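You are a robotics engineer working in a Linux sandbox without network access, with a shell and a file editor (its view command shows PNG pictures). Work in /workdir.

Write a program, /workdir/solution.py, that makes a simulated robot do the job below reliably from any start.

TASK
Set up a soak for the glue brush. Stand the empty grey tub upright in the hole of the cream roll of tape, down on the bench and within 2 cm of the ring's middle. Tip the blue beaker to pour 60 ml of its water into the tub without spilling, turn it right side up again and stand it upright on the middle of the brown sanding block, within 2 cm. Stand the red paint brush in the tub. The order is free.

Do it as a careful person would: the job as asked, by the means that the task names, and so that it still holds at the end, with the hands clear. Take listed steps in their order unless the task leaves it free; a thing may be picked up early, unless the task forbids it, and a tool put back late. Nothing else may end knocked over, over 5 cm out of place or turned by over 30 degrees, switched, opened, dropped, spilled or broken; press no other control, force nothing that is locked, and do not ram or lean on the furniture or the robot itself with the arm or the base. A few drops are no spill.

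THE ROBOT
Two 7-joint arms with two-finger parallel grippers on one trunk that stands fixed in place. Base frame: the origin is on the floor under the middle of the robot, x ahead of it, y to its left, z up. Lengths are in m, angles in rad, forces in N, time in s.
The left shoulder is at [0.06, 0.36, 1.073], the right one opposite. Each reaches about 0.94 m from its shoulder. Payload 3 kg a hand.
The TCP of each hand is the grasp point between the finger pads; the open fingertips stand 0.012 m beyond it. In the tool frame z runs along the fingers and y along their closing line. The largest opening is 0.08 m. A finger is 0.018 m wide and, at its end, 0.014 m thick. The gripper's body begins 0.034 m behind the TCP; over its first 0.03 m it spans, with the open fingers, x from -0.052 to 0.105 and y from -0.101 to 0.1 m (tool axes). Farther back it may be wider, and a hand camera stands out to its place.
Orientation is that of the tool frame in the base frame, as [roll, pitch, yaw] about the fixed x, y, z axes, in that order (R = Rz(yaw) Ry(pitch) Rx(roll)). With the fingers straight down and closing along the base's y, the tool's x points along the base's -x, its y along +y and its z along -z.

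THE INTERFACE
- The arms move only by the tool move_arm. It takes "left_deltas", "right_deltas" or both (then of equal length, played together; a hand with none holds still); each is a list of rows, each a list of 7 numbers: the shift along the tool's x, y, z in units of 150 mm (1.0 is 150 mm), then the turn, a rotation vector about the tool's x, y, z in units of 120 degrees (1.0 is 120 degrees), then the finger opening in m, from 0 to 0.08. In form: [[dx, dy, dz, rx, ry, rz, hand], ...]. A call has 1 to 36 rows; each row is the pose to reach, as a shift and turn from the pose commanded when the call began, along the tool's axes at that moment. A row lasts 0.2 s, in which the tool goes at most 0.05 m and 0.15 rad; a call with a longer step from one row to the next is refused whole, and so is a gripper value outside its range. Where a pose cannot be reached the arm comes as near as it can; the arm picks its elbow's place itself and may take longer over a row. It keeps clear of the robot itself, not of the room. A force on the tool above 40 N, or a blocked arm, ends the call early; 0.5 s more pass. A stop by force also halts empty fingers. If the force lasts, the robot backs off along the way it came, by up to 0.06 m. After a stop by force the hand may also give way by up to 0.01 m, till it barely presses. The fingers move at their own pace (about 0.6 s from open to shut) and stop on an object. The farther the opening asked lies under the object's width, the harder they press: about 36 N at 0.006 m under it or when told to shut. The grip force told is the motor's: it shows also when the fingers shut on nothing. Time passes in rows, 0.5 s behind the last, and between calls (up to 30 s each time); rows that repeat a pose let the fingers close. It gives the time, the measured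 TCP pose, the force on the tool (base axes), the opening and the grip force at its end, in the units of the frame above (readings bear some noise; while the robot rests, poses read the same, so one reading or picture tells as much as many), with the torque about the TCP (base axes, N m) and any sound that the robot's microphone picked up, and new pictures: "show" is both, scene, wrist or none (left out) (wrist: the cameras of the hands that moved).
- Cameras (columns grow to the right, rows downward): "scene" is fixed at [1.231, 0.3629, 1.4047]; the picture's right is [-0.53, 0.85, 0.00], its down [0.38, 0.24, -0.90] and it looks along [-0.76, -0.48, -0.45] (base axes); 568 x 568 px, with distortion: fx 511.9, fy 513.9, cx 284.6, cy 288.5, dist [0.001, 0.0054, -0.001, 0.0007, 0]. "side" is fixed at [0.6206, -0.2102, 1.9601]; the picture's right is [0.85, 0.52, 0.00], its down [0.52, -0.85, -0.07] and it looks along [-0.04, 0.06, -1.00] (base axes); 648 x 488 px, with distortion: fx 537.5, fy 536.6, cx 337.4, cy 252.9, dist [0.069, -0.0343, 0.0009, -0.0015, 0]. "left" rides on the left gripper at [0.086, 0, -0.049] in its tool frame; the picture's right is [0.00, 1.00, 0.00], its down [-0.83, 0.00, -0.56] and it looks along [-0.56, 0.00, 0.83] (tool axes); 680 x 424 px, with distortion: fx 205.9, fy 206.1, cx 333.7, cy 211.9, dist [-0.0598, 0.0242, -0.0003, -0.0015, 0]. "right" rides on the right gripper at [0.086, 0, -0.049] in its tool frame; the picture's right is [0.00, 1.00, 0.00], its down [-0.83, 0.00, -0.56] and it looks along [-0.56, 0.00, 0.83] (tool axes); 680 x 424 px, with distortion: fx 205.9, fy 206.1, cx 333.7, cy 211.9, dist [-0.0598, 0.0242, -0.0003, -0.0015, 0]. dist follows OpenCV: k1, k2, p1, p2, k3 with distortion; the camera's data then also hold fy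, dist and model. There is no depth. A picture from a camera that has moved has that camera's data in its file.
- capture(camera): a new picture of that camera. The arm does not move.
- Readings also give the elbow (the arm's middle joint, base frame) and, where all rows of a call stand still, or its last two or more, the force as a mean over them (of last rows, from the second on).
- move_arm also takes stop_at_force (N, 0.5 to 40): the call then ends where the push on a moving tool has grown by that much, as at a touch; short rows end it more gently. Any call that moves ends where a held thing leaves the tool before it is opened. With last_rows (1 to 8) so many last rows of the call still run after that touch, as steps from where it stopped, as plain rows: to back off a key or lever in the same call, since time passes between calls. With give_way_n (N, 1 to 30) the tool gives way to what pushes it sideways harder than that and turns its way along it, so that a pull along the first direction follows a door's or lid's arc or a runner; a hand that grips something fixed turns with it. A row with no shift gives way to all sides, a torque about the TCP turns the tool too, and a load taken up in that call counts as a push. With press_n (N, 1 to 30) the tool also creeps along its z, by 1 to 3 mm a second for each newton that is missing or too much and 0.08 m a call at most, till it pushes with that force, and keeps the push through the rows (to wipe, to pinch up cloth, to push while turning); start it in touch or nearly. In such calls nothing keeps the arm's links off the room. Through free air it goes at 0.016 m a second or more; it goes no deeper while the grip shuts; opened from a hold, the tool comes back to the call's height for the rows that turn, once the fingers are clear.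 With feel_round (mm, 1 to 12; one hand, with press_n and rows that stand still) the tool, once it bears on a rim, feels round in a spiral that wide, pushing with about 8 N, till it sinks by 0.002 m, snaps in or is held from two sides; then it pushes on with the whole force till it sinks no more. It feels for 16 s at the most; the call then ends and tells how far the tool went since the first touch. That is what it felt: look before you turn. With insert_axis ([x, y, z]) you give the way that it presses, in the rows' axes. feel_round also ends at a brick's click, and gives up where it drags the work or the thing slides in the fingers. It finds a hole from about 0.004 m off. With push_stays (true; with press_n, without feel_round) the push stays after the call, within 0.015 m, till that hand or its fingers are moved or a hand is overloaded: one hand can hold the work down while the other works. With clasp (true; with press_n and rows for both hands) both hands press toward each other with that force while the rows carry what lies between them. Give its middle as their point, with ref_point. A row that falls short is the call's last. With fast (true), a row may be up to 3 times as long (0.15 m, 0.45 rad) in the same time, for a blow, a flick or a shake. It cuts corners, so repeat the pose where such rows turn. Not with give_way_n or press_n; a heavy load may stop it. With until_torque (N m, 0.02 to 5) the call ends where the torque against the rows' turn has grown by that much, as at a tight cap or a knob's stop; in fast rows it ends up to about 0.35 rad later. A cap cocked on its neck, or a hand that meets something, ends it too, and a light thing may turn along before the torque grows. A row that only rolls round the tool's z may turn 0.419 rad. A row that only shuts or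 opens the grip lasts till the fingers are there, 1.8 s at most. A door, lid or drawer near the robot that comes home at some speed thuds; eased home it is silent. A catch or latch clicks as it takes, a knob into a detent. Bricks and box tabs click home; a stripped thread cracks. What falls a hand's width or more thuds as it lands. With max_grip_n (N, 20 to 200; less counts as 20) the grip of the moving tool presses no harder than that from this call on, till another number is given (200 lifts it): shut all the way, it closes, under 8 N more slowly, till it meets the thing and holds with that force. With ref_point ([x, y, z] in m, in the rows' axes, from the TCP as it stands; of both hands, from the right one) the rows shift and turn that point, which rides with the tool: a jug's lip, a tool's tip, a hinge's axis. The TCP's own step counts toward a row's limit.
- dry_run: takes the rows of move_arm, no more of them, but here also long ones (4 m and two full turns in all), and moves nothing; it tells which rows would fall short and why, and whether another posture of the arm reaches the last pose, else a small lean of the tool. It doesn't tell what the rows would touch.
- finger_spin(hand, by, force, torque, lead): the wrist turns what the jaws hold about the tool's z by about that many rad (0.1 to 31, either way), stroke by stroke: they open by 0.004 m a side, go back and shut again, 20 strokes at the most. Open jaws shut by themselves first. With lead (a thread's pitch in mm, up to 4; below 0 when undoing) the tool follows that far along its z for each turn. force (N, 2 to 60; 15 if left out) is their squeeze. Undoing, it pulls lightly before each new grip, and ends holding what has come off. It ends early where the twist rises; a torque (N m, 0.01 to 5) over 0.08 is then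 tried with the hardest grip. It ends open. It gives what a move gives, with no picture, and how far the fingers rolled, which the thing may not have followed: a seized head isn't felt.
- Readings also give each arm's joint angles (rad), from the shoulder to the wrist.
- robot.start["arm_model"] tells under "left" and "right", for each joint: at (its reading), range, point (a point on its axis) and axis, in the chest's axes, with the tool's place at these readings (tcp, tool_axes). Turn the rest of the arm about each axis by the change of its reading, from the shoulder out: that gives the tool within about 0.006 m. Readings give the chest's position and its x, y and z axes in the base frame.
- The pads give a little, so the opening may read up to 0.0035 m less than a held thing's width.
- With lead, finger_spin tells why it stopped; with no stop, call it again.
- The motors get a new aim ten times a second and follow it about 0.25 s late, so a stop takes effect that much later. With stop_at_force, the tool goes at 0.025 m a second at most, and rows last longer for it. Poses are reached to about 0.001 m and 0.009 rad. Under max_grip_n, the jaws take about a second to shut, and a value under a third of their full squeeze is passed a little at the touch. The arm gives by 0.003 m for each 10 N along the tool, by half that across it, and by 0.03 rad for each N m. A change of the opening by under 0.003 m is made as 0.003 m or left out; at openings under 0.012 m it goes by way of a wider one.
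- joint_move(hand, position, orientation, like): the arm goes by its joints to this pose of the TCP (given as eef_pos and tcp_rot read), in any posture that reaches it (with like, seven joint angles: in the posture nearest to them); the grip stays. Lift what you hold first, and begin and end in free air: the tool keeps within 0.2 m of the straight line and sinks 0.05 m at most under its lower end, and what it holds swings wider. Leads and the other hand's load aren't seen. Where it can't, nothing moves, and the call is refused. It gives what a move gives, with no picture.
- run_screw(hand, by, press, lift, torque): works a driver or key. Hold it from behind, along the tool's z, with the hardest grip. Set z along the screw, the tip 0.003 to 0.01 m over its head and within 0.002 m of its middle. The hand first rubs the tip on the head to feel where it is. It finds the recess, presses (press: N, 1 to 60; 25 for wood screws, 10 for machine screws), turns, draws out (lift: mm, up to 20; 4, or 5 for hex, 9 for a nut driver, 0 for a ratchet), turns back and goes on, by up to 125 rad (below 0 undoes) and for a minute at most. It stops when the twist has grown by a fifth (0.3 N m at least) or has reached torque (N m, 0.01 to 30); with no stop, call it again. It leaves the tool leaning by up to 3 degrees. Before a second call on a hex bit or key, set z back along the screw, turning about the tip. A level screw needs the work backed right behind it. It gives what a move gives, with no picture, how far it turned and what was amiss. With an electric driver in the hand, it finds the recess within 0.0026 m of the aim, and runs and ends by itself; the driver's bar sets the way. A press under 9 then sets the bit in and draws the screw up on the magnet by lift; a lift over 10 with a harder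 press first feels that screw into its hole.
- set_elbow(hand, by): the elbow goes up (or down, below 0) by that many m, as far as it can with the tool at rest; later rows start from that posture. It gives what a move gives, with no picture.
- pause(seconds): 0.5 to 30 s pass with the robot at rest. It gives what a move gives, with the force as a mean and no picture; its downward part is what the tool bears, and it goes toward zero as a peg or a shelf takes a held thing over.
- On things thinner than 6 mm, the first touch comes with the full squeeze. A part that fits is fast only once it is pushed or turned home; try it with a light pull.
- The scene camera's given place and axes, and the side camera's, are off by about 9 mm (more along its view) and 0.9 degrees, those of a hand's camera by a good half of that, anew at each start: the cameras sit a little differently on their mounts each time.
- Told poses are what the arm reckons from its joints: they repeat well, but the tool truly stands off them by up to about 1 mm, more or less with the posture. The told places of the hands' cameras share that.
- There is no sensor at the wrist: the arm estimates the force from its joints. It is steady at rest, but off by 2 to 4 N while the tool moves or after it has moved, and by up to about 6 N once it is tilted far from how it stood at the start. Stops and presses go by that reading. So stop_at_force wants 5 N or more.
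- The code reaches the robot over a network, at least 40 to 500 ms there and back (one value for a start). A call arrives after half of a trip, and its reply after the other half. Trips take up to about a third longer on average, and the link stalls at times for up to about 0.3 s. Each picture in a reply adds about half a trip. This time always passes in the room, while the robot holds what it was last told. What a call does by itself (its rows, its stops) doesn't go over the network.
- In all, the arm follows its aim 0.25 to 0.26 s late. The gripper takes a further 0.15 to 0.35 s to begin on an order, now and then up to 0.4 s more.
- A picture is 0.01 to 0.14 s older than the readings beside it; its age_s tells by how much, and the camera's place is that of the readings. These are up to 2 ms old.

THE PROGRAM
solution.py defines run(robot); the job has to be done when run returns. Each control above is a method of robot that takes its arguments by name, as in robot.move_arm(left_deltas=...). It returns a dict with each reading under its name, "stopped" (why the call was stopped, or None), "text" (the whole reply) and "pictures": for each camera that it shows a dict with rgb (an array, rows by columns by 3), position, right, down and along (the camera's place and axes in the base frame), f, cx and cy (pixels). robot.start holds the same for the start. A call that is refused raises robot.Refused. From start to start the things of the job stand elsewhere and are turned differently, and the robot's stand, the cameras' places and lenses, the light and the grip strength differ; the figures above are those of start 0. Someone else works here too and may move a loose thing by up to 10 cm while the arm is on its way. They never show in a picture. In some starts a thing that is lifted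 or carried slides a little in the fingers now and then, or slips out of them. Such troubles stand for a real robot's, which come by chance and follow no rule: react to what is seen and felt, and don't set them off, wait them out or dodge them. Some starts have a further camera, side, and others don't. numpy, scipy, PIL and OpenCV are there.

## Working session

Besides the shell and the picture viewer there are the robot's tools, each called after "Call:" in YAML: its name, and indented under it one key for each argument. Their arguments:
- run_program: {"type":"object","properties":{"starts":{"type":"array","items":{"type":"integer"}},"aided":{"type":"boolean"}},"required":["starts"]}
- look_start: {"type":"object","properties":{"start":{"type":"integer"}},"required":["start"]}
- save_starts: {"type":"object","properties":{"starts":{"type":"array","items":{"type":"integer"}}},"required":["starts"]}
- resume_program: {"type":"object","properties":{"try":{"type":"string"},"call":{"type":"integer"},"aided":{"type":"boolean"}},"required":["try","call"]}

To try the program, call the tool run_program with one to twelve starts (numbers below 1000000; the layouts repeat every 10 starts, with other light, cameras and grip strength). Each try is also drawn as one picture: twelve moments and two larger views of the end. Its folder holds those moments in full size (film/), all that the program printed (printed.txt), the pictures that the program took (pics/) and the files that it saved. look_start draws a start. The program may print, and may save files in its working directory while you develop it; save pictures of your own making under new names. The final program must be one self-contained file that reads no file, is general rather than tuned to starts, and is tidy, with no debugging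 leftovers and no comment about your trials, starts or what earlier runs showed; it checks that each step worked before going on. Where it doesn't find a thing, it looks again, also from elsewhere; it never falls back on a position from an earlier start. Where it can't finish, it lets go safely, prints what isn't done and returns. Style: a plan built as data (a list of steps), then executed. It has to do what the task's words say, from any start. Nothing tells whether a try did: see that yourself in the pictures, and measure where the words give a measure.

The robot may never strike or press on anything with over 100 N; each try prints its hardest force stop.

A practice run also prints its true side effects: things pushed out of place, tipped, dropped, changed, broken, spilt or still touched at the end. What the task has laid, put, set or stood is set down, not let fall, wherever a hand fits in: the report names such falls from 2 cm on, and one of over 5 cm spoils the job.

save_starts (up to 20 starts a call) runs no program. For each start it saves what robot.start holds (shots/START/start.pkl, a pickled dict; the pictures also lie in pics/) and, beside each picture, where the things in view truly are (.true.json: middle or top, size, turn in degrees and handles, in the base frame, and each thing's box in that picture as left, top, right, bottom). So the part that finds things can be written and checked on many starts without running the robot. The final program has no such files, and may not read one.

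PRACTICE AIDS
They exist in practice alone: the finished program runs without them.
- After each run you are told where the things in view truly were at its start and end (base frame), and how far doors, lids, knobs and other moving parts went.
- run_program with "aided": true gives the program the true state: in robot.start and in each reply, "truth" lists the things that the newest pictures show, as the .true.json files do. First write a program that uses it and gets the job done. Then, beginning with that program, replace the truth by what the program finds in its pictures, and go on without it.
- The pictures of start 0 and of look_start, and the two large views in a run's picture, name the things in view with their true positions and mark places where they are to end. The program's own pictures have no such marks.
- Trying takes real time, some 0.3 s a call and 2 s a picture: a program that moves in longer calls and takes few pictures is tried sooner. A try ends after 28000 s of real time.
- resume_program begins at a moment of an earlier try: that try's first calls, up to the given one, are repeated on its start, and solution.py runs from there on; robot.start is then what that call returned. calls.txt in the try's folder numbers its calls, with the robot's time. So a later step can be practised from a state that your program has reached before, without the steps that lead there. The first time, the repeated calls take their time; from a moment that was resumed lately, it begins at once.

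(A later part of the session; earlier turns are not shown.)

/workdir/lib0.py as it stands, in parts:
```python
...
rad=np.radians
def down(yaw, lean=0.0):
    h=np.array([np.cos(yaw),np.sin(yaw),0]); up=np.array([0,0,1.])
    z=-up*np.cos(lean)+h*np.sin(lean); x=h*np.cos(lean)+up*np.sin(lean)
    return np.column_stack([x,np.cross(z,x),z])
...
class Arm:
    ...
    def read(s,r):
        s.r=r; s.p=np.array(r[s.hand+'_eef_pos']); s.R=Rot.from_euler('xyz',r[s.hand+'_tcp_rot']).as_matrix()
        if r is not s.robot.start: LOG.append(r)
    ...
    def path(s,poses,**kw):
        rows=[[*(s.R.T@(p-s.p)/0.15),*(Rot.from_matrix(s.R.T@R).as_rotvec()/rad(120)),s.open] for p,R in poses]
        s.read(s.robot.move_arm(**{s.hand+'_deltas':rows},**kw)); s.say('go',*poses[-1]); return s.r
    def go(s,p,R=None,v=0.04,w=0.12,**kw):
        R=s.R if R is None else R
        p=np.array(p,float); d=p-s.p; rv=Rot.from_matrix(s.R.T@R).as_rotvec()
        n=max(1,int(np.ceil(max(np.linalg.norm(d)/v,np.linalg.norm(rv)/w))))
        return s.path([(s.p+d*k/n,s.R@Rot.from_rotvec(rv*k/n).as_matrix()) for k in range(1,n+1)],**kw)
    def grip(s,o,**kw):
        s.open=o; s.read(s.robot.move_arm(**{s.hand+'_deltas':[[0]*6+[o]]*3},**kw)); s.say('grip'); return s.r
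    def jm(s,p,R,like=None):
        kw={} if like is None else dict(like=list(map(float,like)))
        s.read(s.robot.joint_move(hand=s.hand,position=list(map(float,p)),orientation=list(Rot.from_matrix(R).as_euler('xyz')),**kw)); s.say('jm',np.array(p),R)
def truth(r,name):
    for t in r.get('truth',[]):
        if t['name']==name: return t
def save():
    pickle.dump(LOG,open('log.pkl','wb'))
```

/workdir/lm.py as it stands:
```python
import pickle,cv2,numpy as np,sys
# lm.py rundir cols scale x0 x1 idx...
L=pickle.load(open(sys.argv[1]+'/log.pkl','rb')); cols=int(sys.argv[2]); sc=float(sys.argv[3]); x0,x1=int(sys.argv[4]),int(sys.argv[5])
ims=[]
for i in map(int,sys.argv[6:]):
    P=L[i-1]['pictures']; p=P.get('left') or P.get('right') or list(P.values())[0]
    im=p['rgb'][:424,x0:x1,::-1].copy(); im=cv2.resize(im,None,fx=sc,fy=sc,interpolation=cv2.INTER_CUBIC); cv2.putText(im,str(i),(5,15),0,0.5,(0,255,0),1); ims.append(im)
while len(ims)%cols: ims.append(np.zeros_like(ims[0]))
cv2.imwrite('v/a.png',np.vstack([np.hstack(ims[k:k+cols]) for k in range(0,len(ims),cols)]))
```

View /workdir/v/a.png

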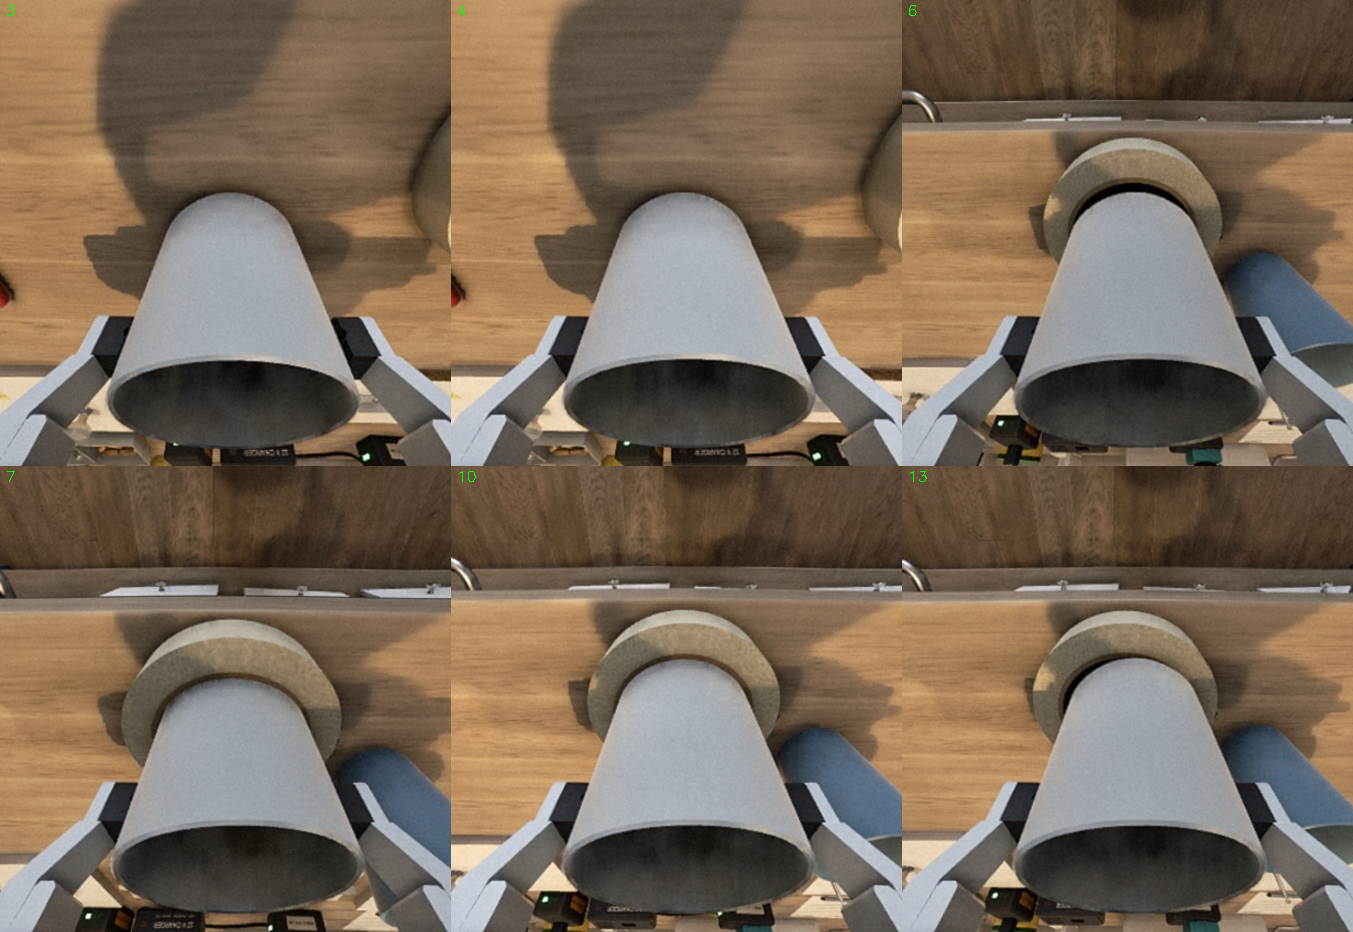

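```bash
cd /workdir; cat > e3.py <<'EOF'
def run(robot):
    L=Arm(robot,'left'); A=Arm(robot,'right')
    t=np.array(truth(robot.start,'glue tub')['centre']); g=np.array(truth(robot.start,'masking tape')['centre'])
    b=np.array(truth(robot.start,'water beaker')['centre']); bl=np.array(truth(robot.start,'sanding block')['centre'])
    W=dict(show='wrist')
    def tell(r):
        for n in('water beaker',):
            x=truth(r,n)
            if x: print('    ',n,{k:v for k,v in x.items() if k not in('name','size','box')})
    R=down(np.pi)
    L.go([0.5,0.35,1.2])
    A.go([t[0],t[1],0.98],R)
    A.go([t[0],t[1],0.915],R,v=0.02,stop_at_force=8)
    A.grip(0.0)
    A.go([t[0],t[1],0.95],R,v=0.02)
    A.go([g[0],g[1],0.948],R,v=0.02)
    A.go([g[0],g[1],0.914],R,v=0.003,stop_at_force=20)
    A.grip(0.08)
    A.go([g[0],g[1],1.0],R,v=0.02,**W)
    A.go([0.55,-0.35,1.1],R)
    hd=rad(-100); h=np.array([np.cos(hd),np.sin(hd),0]); R=down(hd,rad(60)); up=np.array([0,0,1.])
    p=np.array([b[0],b[1],0.915])-0.005*h
    L.jm(p+[0,0,0.1],R,like=[0,0.6,0.4,1.6,1.1,1,1.1])
    L.go(p-0.04*R[:,2]+[0,0,0.03],R,**W)
    L.go(p,R,v=0.01,stop_at_force=8,**W)
    tell(L.grip(0.0,**W))
    tell(L.go(p+[0,0,0.11],R,v=0.015,**W))
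    lip_t=R.T@(np.array([b[0],b[1],0.93])+0.033*h-p)
    ax=np.cross(up,h)
    def pose(T,dz=0.03):
        Q=Rot.from_rotvec(ax*rad(T)).as_matrix()@R
        return np.array([g[0],g[1],0.935+dz])-0.01*h-Q@lip_t,Q
    tell(L.go(*pose(0,0.095),v=0.015,**W))
    tell(L.path([pose(T,0.095-0.06*T/35) for T in np.arange(2.5,35.1,2.5)],**W))
    for T in range(40,76,4):
        r=L.path([pose(x,0.035) for x in np.linspace(T-3,T,4)],show='both'); tell(r)
    r=robot.pause(seconds=3); print(r['text'])
    tell(L.path([pose(72,0.035)],show='both'))
    tell(L.path([pose(T,max(0.035,0.095-0.06*T/35)) for T in np.arange(68,-1,-4)],show='both'))
    p=np.array([bl[0],bl[1],0.945])-0.005*h
    tell(L.go(p+[0,0,0.06],R,v=0.015,**W))
    tell(L.go(p-[0,0,0.003],R,v=0.005,stop_at_force=6,**W))
    L.grip(0.08)
    tell(L.go(p-0.05*R[:,2]+[0,0,0.03],R,v=0.02,**W))
    L.go(p+[0,0,0.15],R)
    A.go([g[0]+0.07,g[1],1.0],down(np.pi),**W)
    A.go([g[0]+0.05,g[1],0.98],down(np.pi),**W)
    save()
EOF
cat lib0.py e3.py > solution.py
```

```text
(no output)
```

Call:
run_program:
  starts: [2]
  aided: true

```text
start 2: the program ran to its end; ended at 79 s after 36 calls; force stops 0; side effects: spilled 78 ml or g; masking was pushed out of place; something was spilt; picture: runs/005_start2/film.png
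truly, at the start (base frame, m): glue tub middle [0.72, -0.164, 0.893], turned 66.0 degrees; workbench top top [1.002, 0.0, 0.85], turned 180.0 degrees; water beaker middle [0.721, 0.095, 0.89], turned 94.0 degrees; sanding block middle [0.753, 0.368, 0.865], turned 165.0 degrees; paint brush middle [0.683, -0.342, 0.857], turned -176.0 degrees; masking tape middle [0.663, -0.015, 0.862], turned 180.0 degrees
truly, at the end (base frame, m): glue tub middle [0.672, 0.04, 0.893], turned 68.0 degrees; workbench top top [1.002, 0.0, 0.85], turned 180.0 degrees; water beaker middle [0.753, 0.368, 0.92], turned 92.0 degrees; sanding block middle [0.753, 0.368, 0.865], turned 165.0 degrees; paint brush middle [0.683, -0.342, 0.857], turned -176.0 degrees; masking tape middle [0.673, 0.039, 0.862], turned -176.0 degrees; drawer runner middle [0.921, 0.0, 0.867], turned -91.0 degrees; runner side panel middle [0.94, 0.0, 0.856], turned -91.0 degrees; side panel runner roller middle [0.918, -0.136, 0.868], turned to 0.0 degrees (shut 0.0, open 360.0); bolted drawer front middle [0.967, 0.345, 0.856], turned -89.0 degrees; cam bolt middle [0.97, 0.48, 0.874], turned -89.0 degrees; cam bolt middle [0.974, 0.209, 0.874], turned -89.0 degrees; drawer box right wheel middle [0.969, 0.542, 0.864], turned to 0.0 degrees (shut 0.0, open 360.0); right bench drawer middle [0.805, -0.28, 0.729], slid to 0.0 (shut 0.0, open 0.38); left bench drawer middle [0.806, 0.28, 0.729], slid to 0.0 (shut 0.0, open 0.38); cross-head screwdriver middle [1.085, 0.34, 0.863], turned 93.0 degrees
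truly, parts that move: side panel runner roller turns from 0 (shut) to 360 (open) degrees: 0 at the start, 0 to 0 on the way, 0 at the end; right bench drawer slides from 0 (shut) to 380 (open) mm: 0 at the start, 0 to 0 on the way, 0 at the end; screwdriver bit turns from 0 (shut) to 360 (open) degrees: 0 at the start, 0 to 0 on the way, 0 at the end; left bench drawer slides from 0 (shut) to 380 (open) mm: 0 at the start, 0 to 0 on the way, 0 at the end; clutch collar turns from 0 (shut) to 315 (open) degrees: 315 at the start, 315 to 315 on the way, 315 at the end; screwdriver trigger slides from 0 (shut) to 7 (open) mm: -0 at the start, -0 to -0 on the way, -0 at the end; drawer box right wheel turns from 0 (shut) to 360 (open) degrees: 0 at the start, 0 to 0 on the way, 0 at the end; right cam lock turns from 0 (shut) to 185 (open) degrees: 0 at the start, 0 to 0 on the way, 0 at the end
ent: [0.08, 0.05, 0.0]
right_opening: 0.08
right_gripper_force: 0.1
right_joint angles: [0.035, -0.194, -0.016, 2.213, 0.0, 1.121, 0.017]
right_elbow: [0.0798, -0.3611, 1.3991]
chest position: [-0.0, 0.0, 1.0731]
chest axes: [[1.0, 0.0, 0.0], [0.0, 1.0, 0.0], [0.0, 0.0, 1.0]]
27 go [0.6703 0.0203 1.0018] err [ 1.  -0.2  0.3] [-0.     0.004  0.007] None q [0.597, 0.578, -0.054, 1.414, -0.171, 1.232, 2.002] t 57.2 o 0.0635 31.0 F [1.2, 1.9, 0.1] [-0.21, 0.11, 0.22] []
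     water beaker {'centre': [0.673, 0.034, 0.994], 'yaw': 144.0, 'tilt': 83, 'foot_top_z': [0.949, 1.04]}
28 go [0.6705 0.0317 1.0143] err [-0.8 -0.6 -0.7] [0.005 0.002 0.003] None q [-0.021, 0.524, 0.367, 1.705, 1.03, 1.082, 1.098] t 61.7 o 0.0635 30.5 F [1.1, -0.1, 0.9] [0.31, -0.11, -0.29] []
     water beaker {'centre': [0.67, 0.03, 0.998], 'yaw': 94.0, 'tilt': 11, 'foot_top_z': [0.95, 1.045]}
29 go [0.7539 0.3738 1.0061] err [0.  0.9 1.1] [ 0.001 -0.003 -0.003] None q [-0.374, 0.822, 0.169, 1.171, 0.803, 1.66, 1.03] t 67.3 o 0.0635 30.3 F [1.6, -1.7, 0.1] [0.15, -0.05, -0.11] []
     water beaker {'centre': [0.754, 0.372, 0.99], 'yaw': 94.0, 'tilt': 12, 'foot_top_z': [0.942, 1.037]}
30 go [0.7538 0.3722 0.9423] err [-0.1 -0.7  0.3] [ 0.001 -0.003 -0.003] None q [-0.363, 0.899, 0.162, 1.192, 0.794, 1.593, 0.958] t 70.7 o 0.0635 30.7 F [0.6, -2.2, 2.5] [0.48, -0.1, -0.18] []
     water beaker {'centre': [0.753, 0.371, 0.926], 'yaw': 94.0, 'tilt': 12, 'foot_top_z': [0.878, 0.973]}
31 grip [0.7539 0.3724 0.9423]  None q [-0.363, 0.904, 0.162, 1.18, 0.791, 1.602, 0.958] t 72.2 o 0.0794 0.0 F [-0.3, -2.2, 0.6] [0.34, -0.17, -0.11] []
32 go [0.7609 0.4164 0.9995] err [-0.5  0.8 -0.5] [ 0.003  0.004 -0.001] None q [-0.415, 0.93, 0.162, 1.004, 0.784, 1.749, 1.038] t 73.7 o 0.0794 0.0 F [2.7, -0.1, -0.1] [0.13, -0.02, -0.34] []
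     water beaker {'centre': [0.753, 0.368, 0.92], 'yaw': 92.0, 'tilt': 0, 'foot_top_z': [0.88, 0.96]}
33 go [0.7542 0.373  1.0936] err [ 0.3  0.1 -1.4] [ 0.001  0.004 -0.002] None q [-0.391, 0.761, 0.194, 1.077, 0.822, 1.763, 1.15] t 75.0 o 0.0794 0.1 F [-0.8, -1.5, -0.3] [0.14, -0.3, -0.04] []
34 go [ 0.7344 -0.0167  0.9986] err [ 1.4 -1.7 -1.4] [ 0.004  0.003 -0.001] None q [0.375, 0.775, 0.154, 1.107, -0.115, 1.274, 0.52] t 77.7 o 0.08 0.1 F [1.2, 0.2, -1.7] [-0.04, 0.09, -0.03] []
35 go [ 0.7137 -0.0147  0.9801] err [0.7 0.3 0.1] [ 0.002 -0.    -0.   ] None q [0.375, 0.703, 0.159, 1.278, -0.113, 1.171, 0.543] t 78.6 o 0.08 0.1 F [0.9, -0.1, -0.5] [0.02, 0.14, -0.01] []
```

```bash
cd /workdir; D=$(ls -d runs/* | tail -1); sed -n '11,$p' $D/printed.txt | grep -v "^right\|^chest\|^left"|cut -c1-260;  python3 lm.py $D 4 0.95 130 540 13 15 17 19 20 21 22 23 24 26 27 28
```

```text
11 jm [0.7226 0.1005 1.0144] err [ 0.7  0.6 -0.6] [-0.001  0.002 -0.002] None q [-0.094, 0.635, 0.319, 1.517, 0.937, 1.227, 1.129] t 24.1 o 0.08 0.1 F [0.4, -0.3, 1.4] [0.15, -0.12, -0.13] []
12 go [0.727  0.1335 0.966 ] err [-0.9 -0.5  1. ] [0.002 0.004 0.001] None q [-0.127, 0.703, 0.3, 1.518, 0.929, 1.229, 1.044] t 25.1 o 0.08 0.0 F [0.9, -1.0, 1.7] [0.33, -0.13, -0.05] []
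13 go [0.7223 0.1002 0.9151] err [0.4 0.3 0.1] [ 0.001 -0.005  0.004] None q [-0.077, 0.782, 0.312, 1.518, 0.944, 1.133, 1.0] t 28.3 o 0.08 0.1 F [2.1, -2.6, 1.0] [0.31, 0.05, -0.3] []
14 grip [0.7222 0.1002 0.9146]  None q [-0.077, 0.782, 0.311, 1.52, 0.944, 1.133, 0.998] t 30.3 o 0.0652 37.1 F [0.9, -2.9, 0.8] [0.29, -0.01, -0.2] []
     water beaker {'centre': [0.721, 0.095, 0.89], 'yaw': 94.0, 'tilt': 0, 'foot_top_z': [0.85, 0.93]}
15 go [0.7223 0.0999 1.0251] err [ 0.4 -0.   0.1] [-0.001 -0.    -0.002] None q [-0.094, 0.62, 0.321, 1.515, 0.935, 1.236, 1.143] t 32.6 o 0.0652 36.3 F [3.6, -2.7, -1.9] [0.19, 0.1, -0.49] []
     water beaker {'centre': [0.721, 0.094, 1.001], 'yaw': 94.0, 'tilt': 0, 'foot_top_z': [0.96, 1.041]}
16 go [0.6709 0.0314 1.0149] err [-0.4 -0.9 -0.1] [ 0.001 -0.    -0.002] None q [-0.03, 0.527, 0.375, 1.698, 1.018, 1.084, 1.11] t 34.6 o 0.0652 37.0 F [1.3, -2.4, -0.2] [0.43, -0.01, -0.26] []
     water beaker {'centre': [0.67, 0.026, 0.991], 'yaw': 94.0, 'tilt': 0, 'foot_top_z': [0.95, 1.031]}
17 go [0.673  0.0333 0.9895] err [ 1.4 -0.7 10. ] [0.005 0.007 0.001] None q [0.258, 0.483, 0.171, 1.665, 0.442, 0.935, 1.546] t 38.1 o 0.0648 34.9 F [2.8, -1.5, 17.2] [-0.04, 0.37, -0.18] []
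     water beaker {'centre': [0.675, 0.047, 0.974], 'yaw': 103.0, 'tilt': 53, 'foot_top_z': [0.917, 1.032]}
18 go [0.672  0.0317 0.9878] err [ 0.5 -1.3  4.9] [0.009 0.007 0.008] None q [0.307, 0.483, 0.136, 1.656, 0.349, 0.935, 1.614] t 39.6 o 0.0644 33.3 F [0.5, -4.8, 22.4] [-0.32, 0.07, -0.04] []
     water beaker {'centre': [0.674, 0.044, 0.975], 'yaw': 104.0, 'tilt': 55, 'foot_top_z': [0.918, 1.031]}
19 go [0.6717 0.0312 0.9876] err [ 0.4 -0.8  2. ] [ 0.002  0.002 -0.001] None q [0.349, 0.49, 0.103, 1.634, 0.272, 0.962, 1.686] t 41.3 o 0.064 32.6 F [2.3, -6.7, 25.3] [-0.37, 0.0, -0.02] []
     water beaker {'centre': [0.674, 0.042, 0.974], 'yaw': 104.0, 'tilt': 56, 'foot_top_z': [0.918, 1.031]}
20 go [0.6703 0.0318 0.9867] err [-0.8  0.9 -1.5] [-0.003 -0.01  -0.001] None q [0.391, 0.496, 0.072, 1.613, 0.188, 0.99, 1.751] t 42.9 o 0.0638 32.1 F [0.3, -4.1, 22.8] [0.07, 0.17, 0.14] []
     water beaker {'centre': [0.672, 0.042, 0.974], 'yaw': 106.0, 'tilt': 60, 'foot_top_z': [0.919, 1.03]}
21 go [0.6704 0.0304 0.9852] err [-0.5  0.9 -5.5] [-0.002 -0.005 -0.   ] None q [0.428, 0.504, 0.047, 1.593, 0.126, 1.009, 1.799] t 44.5 o 0.0638 32.4 F [-0.6, -2.6, 15.1] [0.26, 0.05, 0.18] []
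     water beaker {'centre': [0.672, 0.042, 0.973], 'yaw': 109.0, 'tilt': 64, 'foot_top_z': [0.919, 1.028]}
22 go [0.6701 0.03   0.9833] err [-0.5  2.  -9.8] [-0.016 -0.002 -0.001] None q [0.459, 0.524, 0.024, 1.56, 0.065, 1.054, 1.848] t 46.1 o 0.0638 31.5 F [0.5, -0.3, 2.0] [-0.04, -0.03, 0.1] []
     water beaker {'centre': [0.672, 0.042, 0.972], 'yaw': 111.0, 'tilt': 68, 'foot_top_z': [0.919, 1.025]}
23 go [0.6696 0.0258 0.9951] err [-0.7 -0.6 -0.3] [0.004 0.    0.006] None q [0.499, 0.518, 0.003, 1.536, -0.003, 1.086, 1.894] t 47.7 o 0.0636 31.8 F [0.8, 1.5, -1.0] [-0.11, 0.12, 0.15] []
     water beaker {'centre': [0.672, 0.038, 0.985], 'yaw': 118.0, 'tilt': 71, 'foot_top_z': [0.933, 1.036]}
24 go [0.6705 0.0251 0.9976] err [0.5 0.6 0. ] [-0.001 -0.001 -0.006] None q [0.534, 0.538, -0.021, 1.492, -0.063, 1.138, 1.946] t 49.3 o 0.0636 31.2 F [1.2, -0.9, 0.3] [0.02, 0.17, 0.12] []
     water beaker {'centre': [0.673, 0.038, 0.988], 'yaw': 125.0, 'tilt': 76, 'foot_top_z': [0.939, 1.038]}
25 go [0.6697 0.0222 0.9999] err [ 0.1 -0.4  0.3] [-0.001  0.009  0.001] None q [0.564, 0.552, -0.037, 1.459, -0.113, 1.18, 1.976] t 50.9 o 0.0635 30.5 F [1.8, 0.4, -0.3] [-0.05, 0.26, 0.19] []
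     water beaker {'centre': [0.672, 0.036, 0.991], 'yaw': 132.0, 'tilt': 79, 'foot_top_z': [0.944, 1.039]}
26 go [0.6687 0.0207 1.0017] err [-0.6  0.2  0.2] [-0.004 -0.009 -0.001] None q [0.604, 0.579, -0.059, 1.41, -0.178, 1.244, 2.016] t 52.5 o 0.0635 30.8 F [1.6, 2.0, -0.7] [-0.15, 0.15, 0.17] []
     water beaker {'centre': [0.671, 0.035, 0.994], 'yaw': 147.0, 'tilt': 84, 'foot_top_z': [0.949, 1.039]}
t: 56.3
27 go [0.6703 0.0203 1.0018] err [ 1.  -0.2  0.3] [-0.     0.004  0.007] None q [0.597, 0.578, -0.054, 1.414, -0.171, 1.232, 2.002] t 57.2 o 0.0635 31.0 F [1.2, 1.9, 0.1] [-0.21, 0.11, 0.22] []
     water beaker {'centre': [0.673, 0.034, 0.994], 'yaw': 144.0, 'tilt': 83, 'foot_top_z': [0.949, 1.04]}
28 go [0.6705 0.0317 1.0143] err [-0.8 -0.6 -0.7] [0.005 0.002 0.003] None q [-0.021, 0.524, 0.367, 1.705, 1.03, 1.082, 1.098] t 61.7 o 0.0635 30.5 F [1.1, -0.1, 0.9] [0.31, -0.11, -0.29] []
     water beaker {'centre': [0.67, 0.03, 0.998], 'yaw': 94.0, 'tilt': 11, 'foot_top_z': [0.95, 1.045]}
29 go [0.7539 0.3738 1.0061] err [0.  0.9 1.1] [ 0.001 -0.003 -0.003] None q [-0.374, 0.822, 0.169, 1.171, 0.803, 1.66, 1.03] t 67.3 o 0.0635 30.3 F [1.6, -1.7, 0.1] [0.15, -0.05, -0.11] []
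     water beaker {'centre': [0.754, 0.372, 0.99], 'yaw': 94.0, 'tilt': 12, 'foot_top_z': [0.942, 1.037]}
30 go [0.7538 0.3722 0.9423] err [-0.1 -0.7  0.3] [ 0.001 -0.003 -0.003] None q [-0.363, 0.899, 0.162, 1.192, 0.794, 1.593, 0.958] t 70.7 o 0.0635 30.7 F [0.6, -2.2, 2.5] [0.48, -0.1, -0.18] []
     water beaker {'centre': [0.753, 0.371, 0.926], 'yaw': 94.0, 'tilt': 12, 'foot_top_z': [0.878, 0.973]}
31 grip [0.7539 0.3724 0.9423]  None q [-0.363, 0.904, 0.162, 1.18, 0.791, 1.602, 0.958] t 72.2 o 0.0794 0.0 F [-0.3, -2.2, 0.6] [0.34, -0.17, -0.11] []
32 go [0.7609 0.4164 0.9995] err [-0.5  0.8 -0.5] [ 0.003  0.004 -0.001] None q [-0.415, 0.93, 0.162, 1.004, 0.784, 1.749, 1.038] t 73.7 o 0.0794 0.0 F [2.7, -0.1, -0.1] [0.13, -0.02, -0.34] []
     water beaker {'centre': [0.753, 0.368, 0.92], 'yaw': 92.0, 'tilt': 0, 'foot_top_z': [0.88, 0.96]}
33 go [0.7542 0.373  1.0936] err [ 0.3  0.1 -1.4] [ 0.001  0.004 -0.002] None q [-0.391, 0.761, 0.194, 1.077, 0.822, 1.763, 1.15] t 75.0 o 0.0794 0.1 F [-0.8, -1.5, -0.3] [0.14, -0.3, -0.04] []
34 go [ 0.7344 -0.0167  0.9986] err [ 1.4 -1.7 -1.4] [ 0.004  0.003 -0.001] None q [0.375, 0.775, 0.154, 1.107, -0.115, 1.274, 0.52] t 77.7 o 0.08 0.1 F [1.2, 0.2, -1.7] [-0.04, 0.09, -0.03] []
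35 go [ 0.7137 -0.0147  0.9801] err [0.7 0.3 0.1] [ 0.002 -0.    -0.   ] None q [0.375, 0.703, 0.159, 1.278, -0.113, 1.171, 0.543] t 78.6 o 0.08 0.1 F [0.9, -0.1, -0.5] [0.02, 0.14, -0.01] []
```

View /workdir/v/a.png

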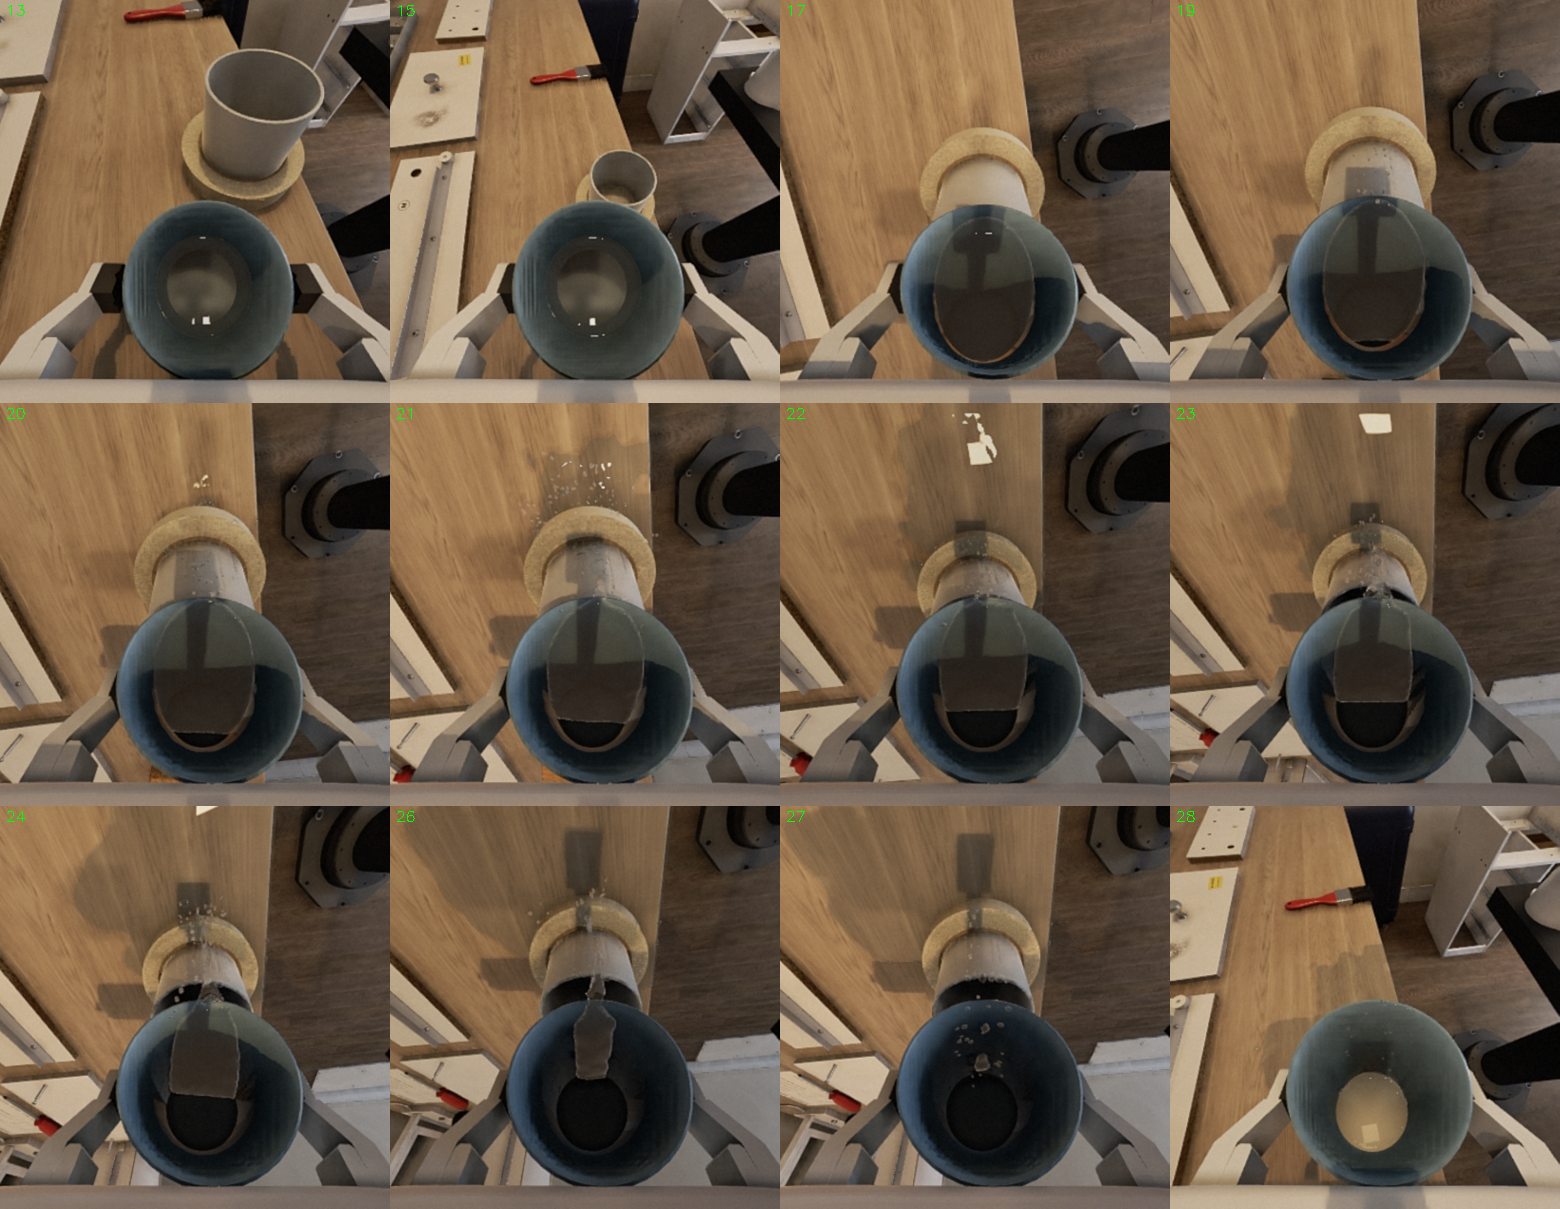

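```bash
cd /workdir; python3 - <<'EOF'
s=open('e3.py').read()
a=s.index("    def pose(T,dz"); b=s.index("    p=np.array([bl[0]")
s=s[:a]+'''    def pose(T):
        Q=Rot.from_rotvec(ax*rad(T)).as_matrix()@R
        dz=0.010+min(0.08*np.cos(rad(T+4.8)),0.036/np.tan(rad(T+4.8)))
        return np.array([g[0],g[1],0.935+dz])-0.002*h-Q@lip_t,Q
    tell(L.go(*pose(0),v=0.015,**W))
    tell(L.path([pose(T) for T in np.arange(2.5,20.1,2.5)],**W))
    tell(L.path([pose(T) for T in np.arange(22.5,40.1,2.5)],**W))
    for T in range(50,76,4):
        r=L.path([pose(x) for x in np.linspace(T-(3 if T>50 else 8),T,6)],show='both'); tell(r)
    tell(L.path([pose(74)]*10,show='both'))
    tell(L.path([pose(T) for T in np.arange(70,49,-4)],show='both'))
    tell(L.path([pose(T) for T in np.arange(48,-1,-4)],show='both'))
'''+s[b:]
open('e4.py','w').write(s)
EOF
cat lib0.py e4.py > solution.py
```

```text
(no output)
```

Call:
run_program:
  starts: [2]
  aided: true

```text
start 2: the program ran to its end; ended at 78 s after 35 calls; force stops 0; side effects: none; picture: runs/006_start2/film.png
truly, at the start (base frame, m): glue tub middle [0.72, -0.164, 0.893], turned 66.0 degrees; workbench top top [1.002, 0.0, 0.85], turned 180.0 degrees; water beaker middle [0.721, 0.095, 0.89], turned 94.0 degrees; sanding block middle [0.753, 0.368, 0.865], turned 165.0 degrees; paint brush middle [0.683, -0.342, 0.857], turned -176.0 degrees; masking tape middle [0.663, -0.015, 0.862], turned 180.0 degrees
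truly, at the end (base frame, m): glue tub middle [0.662, -0.014, 0.893], turned 65.0 degrees; workbench top top [1.002, 0.0, 0.85], turned 180.0 degrees; water beaker middle [0.755, 0.367, 0.92], turned 95.0 degrees; sanding block middle [0.753, 0.368, 0.865], turned 165.0 degrees; paint brush middle [0.683, -0.342, 0.857], turned -176.0 degrees; masking tape middle [0.662, -0.015, 0.862], turned -180.0 degrees; drawer runner middle [0.921, 0.0, 0.867], turned -91.0 degrees; runner side panel middle [0.94, 0.0, 0.856], turned -91.0 degrees; side panel runner roller middle [0.918, -0.136, 0.868], turned to 0.0 degrees (shut 0.0, open 360.0); bolted drawer front middle [0.967, 0.345, 0.856], turned -89.0 degrees; cam bolt middle [0.97, 0.48, 0.874], turned -89.0 degrees; cam bolt middle [0.974, 0.209, 0.874], turned -89.0 degrees; drawer box right wheel middle [0.969, 0.542, 0.864], turned to 0.0 degrees (shut 0.0, open 360.0); right bench drawer middle [0.805, -0.28, 0.729], slid to 0.0 (shut 0.0, open 0.38); left bench drawer middle [0.806, 0.28, 0.729], slid to 0.0 (shut 0.0, open 0.38); cross-head screwdriver middle [1.085, 0.34, 0.863], turned 93.0 degrees
truly, parts that move: side panel runner roller turns from 0 (shut) to 360 (open) degrees: 0 at the start, 0 to 0 on the way, 0 at the end; right bench drawer slides from 0 (shut) to 380 (open) mm: 0 at the start, 0 to 0 on the way, 0 at the end; screwdriver bit turns from 0 (shut) to 360 (open) degrees: 0 at the start, 0 to 0 on the way, 0 at the end; left bench drawer slides from 0 (shut) to 380 (open) mm: 0 at the start, 0 to 0 on the way, 0 at the end; clutch collar turns from 0 (shut) to 315 (open) degrees: 315 at the start, 315 to 315 on the way, 315 at the end; screwdriver trigger slides from 0 (shut) to 7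 (open) mm: -0 at the start, -0 to -0 on the way, -0 at the end; drawer box right wheel turns from 0 (shut) to 360 (open) degrees: 0 at the start, 0 to 0 on the way, 0 at the end
[0.6667 0.0119 0.9844] err [-1.   0.4 -0.1] [ 0.002  0.005 -0.   ] None q [0.614, 0.606, -0.052, 1.41, -0.204, 1.223, 2.046] t 55.9 o 0.065 36.1 F [2.2, 0.1, 1.2] [-0.02, 0.28, 0.25] []
     water beaker {'centre': [0.67, 0.032, 0.971], 'yaw': 122.0, 'tilt': 73, 'foot_top_z': [0.92, 1.022]}
27 go [0.6698 0.0218 0.9898] err [ 0.2 -0.5 -0.1] [-0.001  0.001 -0.   ] None q [0.407, 0.504, 0.077, 1.59, 0.155, 1.004, 1.787] t 57.9 o 0.0638 31.6 F [-1.7, -1.2, -1.0] [0.15, -0.28, 0.16] []
     water beaker {'centre': [0.672, 0.031, 0.972], 'yaw': 102.0, 'tilt': 50, 'foot_top_z': [0.914, 1.029]}
28 go [0.67   0.0249 1.0094] err [ 0.1  0.5 -0.3] [-0.002 -0.    -0.004] None q [-0.014, 0.539, 0.37, 1.695, 1.023, 1.073, 1.11] t 61.3 o 0.0638 32.1 F [1.8, -0.8, 0.5] [0.39, -0.08, -0.31] []
     water beaker {'centre': [0.669, 0.018, 0.99], 'yaw': 95.0, 'tilt': 1, 'foot_top_z': [0.949, 1.031]}
29 go [0.7537 0.3725 1.0062] err [-0.2 -0.4  1.2] [0.002 0.002 0.003] None q [-0.377, 0.824, 0.175, 1.173, 0.805, 1.66, 1.023] t 66.9 o 0.064 32.2 F [2.9, -1.8, 1.2] [0.41, 0.0, -0.33] []
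     water beaker {'centre': [0.753, 0.366, 0.987], 'yaw': 95.0, 'tilt': 1, 'foot_top_z': [0.946, 1.028]}
30 go [0.7543 0.3734 0.942 ] err [0.4 0.5 0. ] [-0.003 -0.003 -0.002] None q [-0.365, 0.906, 0.166, 1.18, 0.789, 1.599, 0.96] t 70.3 o 0.0638 32.6 F [2.3, -0.6, 2.0] [0.31, -0.1, -0.21] []
     water beaker {'centre': [0.754, 0.367, 0.922], 'yaw': 95.0, 'tilt': 1, 'foot_top_z': [0.881, 0.963]}
31 grip [0.754  0.3732 0.9418]  None q [-0.365, 0.906, 0.166, 1.183, 0.791, 1.599, 0.96] t 71.8 o 0.08 0.1 F [1.7, -0.8, 2.9] [0.36, -0.13, -0.19] []
32 go [0.7609 0.4158 1.0001] err [-0.5  0.2  0.1] [ 0.003 -0.002  0.003] None q [-0.415, 0.927, 0.164, 1.005, 0.778, 1.745, 1.035] t 73.2 o 0.08 0.0 F [2.4, -1.6, -0.5] [0.2, 0.0, -0.35] []
     water beaker {'centre': [0.755, 0.367, 0.92], 'yaw': 95.0, 'tilt': 0, 'foot_top_z': [0.88, 0.96]}
33 go [0.7538 0.3734 1.0943] err [-0.1  0.5 -0.7] [ 0.003 -0.002 -0.002] None q [-0.393, 0.759, 0.194, 1.077, 0.817, 1.763, 1.15] t 74.6 o 0.08 0.1 F [2.1, -0.7, -0.7] [0.09, 0.07, -0.28] []
34 go [ 0.7348 -0.0159  1.0002] err [ 1.8 -0.9  0.2] [ 0.005 -0.002  0.006] None q [0.379, 0.773, 0.154, 1.105, -0.117, 1.272, 0.529] t 77.2 o 0.08 0.1 F [0.1, -0.6, 0.4] [0.11, 0.13, -0.05] []
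35 go [ 0.7139 -0.0159  0.9789] err [ 0.9 -0.9 -1.1] [ 0.004 -0.002 -0.002] None q [0.374, 0.7, 0.159, 1.285, -0.115, 1.164, 0.541] t 78.2 o 0.08 0.0 F [0.1, 0.1, 1.2] [0.01, 0.04, -0.01] []
```

```bash
cd /workdir; D=$(ls -d runs/* | tail -1); sed -n '16,$p' $D/printed.txt | grep -v "^right\|^chest\|^left"| sed 's/ q \[[^]]*\]//' |cut -c1-160 | head -24;  python3 lm.py $D 4 1.25 190 500 16 17 18 20 22 23 24 25 26 27 28 35
```

```text
15 go [0.7222 0.1004 1.0244] err [ 0.3  0.5 -0.6] [-0.     0.002 -0.001] None t 32.3 o 0.0652 37.0 F [1.2, -0.5, -1.1] [0.15, -0.13, -0.33] []
     water beaker {'centre': [0.721, 0.095, 1.0], 'yaw': 95.0, 'tilt': 1, 'foot_top_z': [0.96, 1.041]}
16 go [0.6698 0.0243 1.0098] err [-0.1 -0.1  0.1] [ 0.001  0.002 -0.002] None t 34.5 o 0.0652 37.1 F [0.6, -2.1, -0.5] [0.33, -0.02, -0.21] []
     water beaker {'centre': [0.669, 0.019, 0.986], 'yaw': 95.0, 'tilt': 1, 'foot_top_z': [0.945, 1.026]}
17 go [0.67   0.0264 1.0171] err [-0.4 -0.8  0.6] [-0.002 -0.001  0.004] None t 36.8 o 0.0652 36.5 F [0.9, -2.1, 0.9] [0.38, -0.04, -0.08] []
     water beaker {'centre': [0.671, 0.029, 0.992], 'yaw': 95.0, 'tilt': 20, 'foot_top_z': [0.941, 1.044]}
18 go [0.6708 0.0261 0.994 ] err [ 0.7  1.  -0.2] [ 0.001  0.002 -0.007] None t 39.1 o 0.0652 37.5 F [1.6, -1.4, -0.9] [0.14, 0.12, -0.03] []
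     water beaker {'centre': [0.672, 0.037, 0.972], 'yaw': 99.0, 'tilt': 40, 'foot_top_z': [0.915, 1.029]}
19 go [0.6689 0.0225 0.9894] err [-0.7  0.2 -0.5] [0.004 0.001 0.009] None t 41.0 o 0.0652 37.0 F [1.9, 0.7, -1.8] [-0.02, 0.09, 0.02] []
     water beaker {'centre': [0.671, 0.036, 0.969], 'yaw': 102.0, 'tilt': 50, 'foot_top_z': [0.912, 1.027]}
20 go [0.669  0.0204 0.9892] err [-0.3 -0.5  0.5] [-0.001  0.003 -0.003] None t 43.0 o 0.0652 37.1 F [1.3, 1.1, 0.1] [-0.07, 0.06, 0.13] []
     water beaker {'centre': [0.672, 0.036, 0.97], 'yaw': 103.0, 'tilt': 53, 'foot_top_z': [0.913, 1.027]}
21 go [0.6692 0.0192 0.9874] err [ 0.1 -0.1 -0.4] [-0.     0.     0.002] None t 45.0 o 0.0652 36.8 F [0.7, 0.8, -1.0] [0.01, 0.12, 0.18] []
     water beaker {'centre': [0.672, 0.036, 0.969], 'yaw': 106.0, 'tilt': 58, 'foot_top_z': [0.913, 1.026]}
22 go [0.6684 0.0177 0.9869] err [-0.3  0.1 -0. ] [-0.004 -0.005 -0.   ] None t 47.0 o 0.0652 36.7 F [3.1, 1.3, 0.3] [-0.06, 0.37, 0.16] []
     water beaker {'centre': [0.671, 0.035, 0.97], 'yaw': 108.0, 'tilt': 62, 'foot_top_z': [0.915, 1.025]}
23 go [0.6689 0.0158 0.986 ] err [ 0.5  0.1 -0.2] [ 0.001 -0.    -0.002] None t 49.1 o 0.0652 36.5 F [0.4, 2.1, -1.1] [-0.3, 0.1, 0.12] []
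     water beaker {'centre': [0.672, 0.034, 0.97], 'yaw': 112.0, 'tilt': 66, 'foot_top_z': [0.916, 1.025]}
24 go [0.6679 0.0136 0.9852] err [-0.2 -0.1 -0.2] [ 0.001 -0.     0.002] None t 51.1 o 0.0652 36.4 F [1.0, -0.1, 0.4] [-0.07, 0.22, 0.18] []
     water beaker {'centre': [0.671, 0.033, 0.971], 'yaw': 116.0, 'tilt': 69, 'foot_top_z': [0.919, 1.024]}
25 go [0.6683 0.0112 0.9853] err [ 0.6 -0.3  0.8] [ 0.    -0.004 -0.   ] None t 53.1 o 0.065 35.9 F [-0.9, 0.1, 1.2] [-0.03, -0.07, 0.18] []
     water beaker {'centre': [0.672, 0.032, 0.972], 'yaw': 123.0, 'tilt': 74, 'foot_top_z': [0.922, 1.023]}
26 go [0.6667 0.0119 0.9844] err [-1.   0.4 -0.1] [ 0.002  0.005 -0.   ] None t 55.9 o 0.065 36.1 F [2.2, 0.1, 1.2] [-0.02, 0.28, 0.25] []
     water beaker {'centre': [0.67, 0.032, 0.971], 'yaw': 122.0, 'tilt': 73, 'foot_top_z': [0.92, 1.022]}
```

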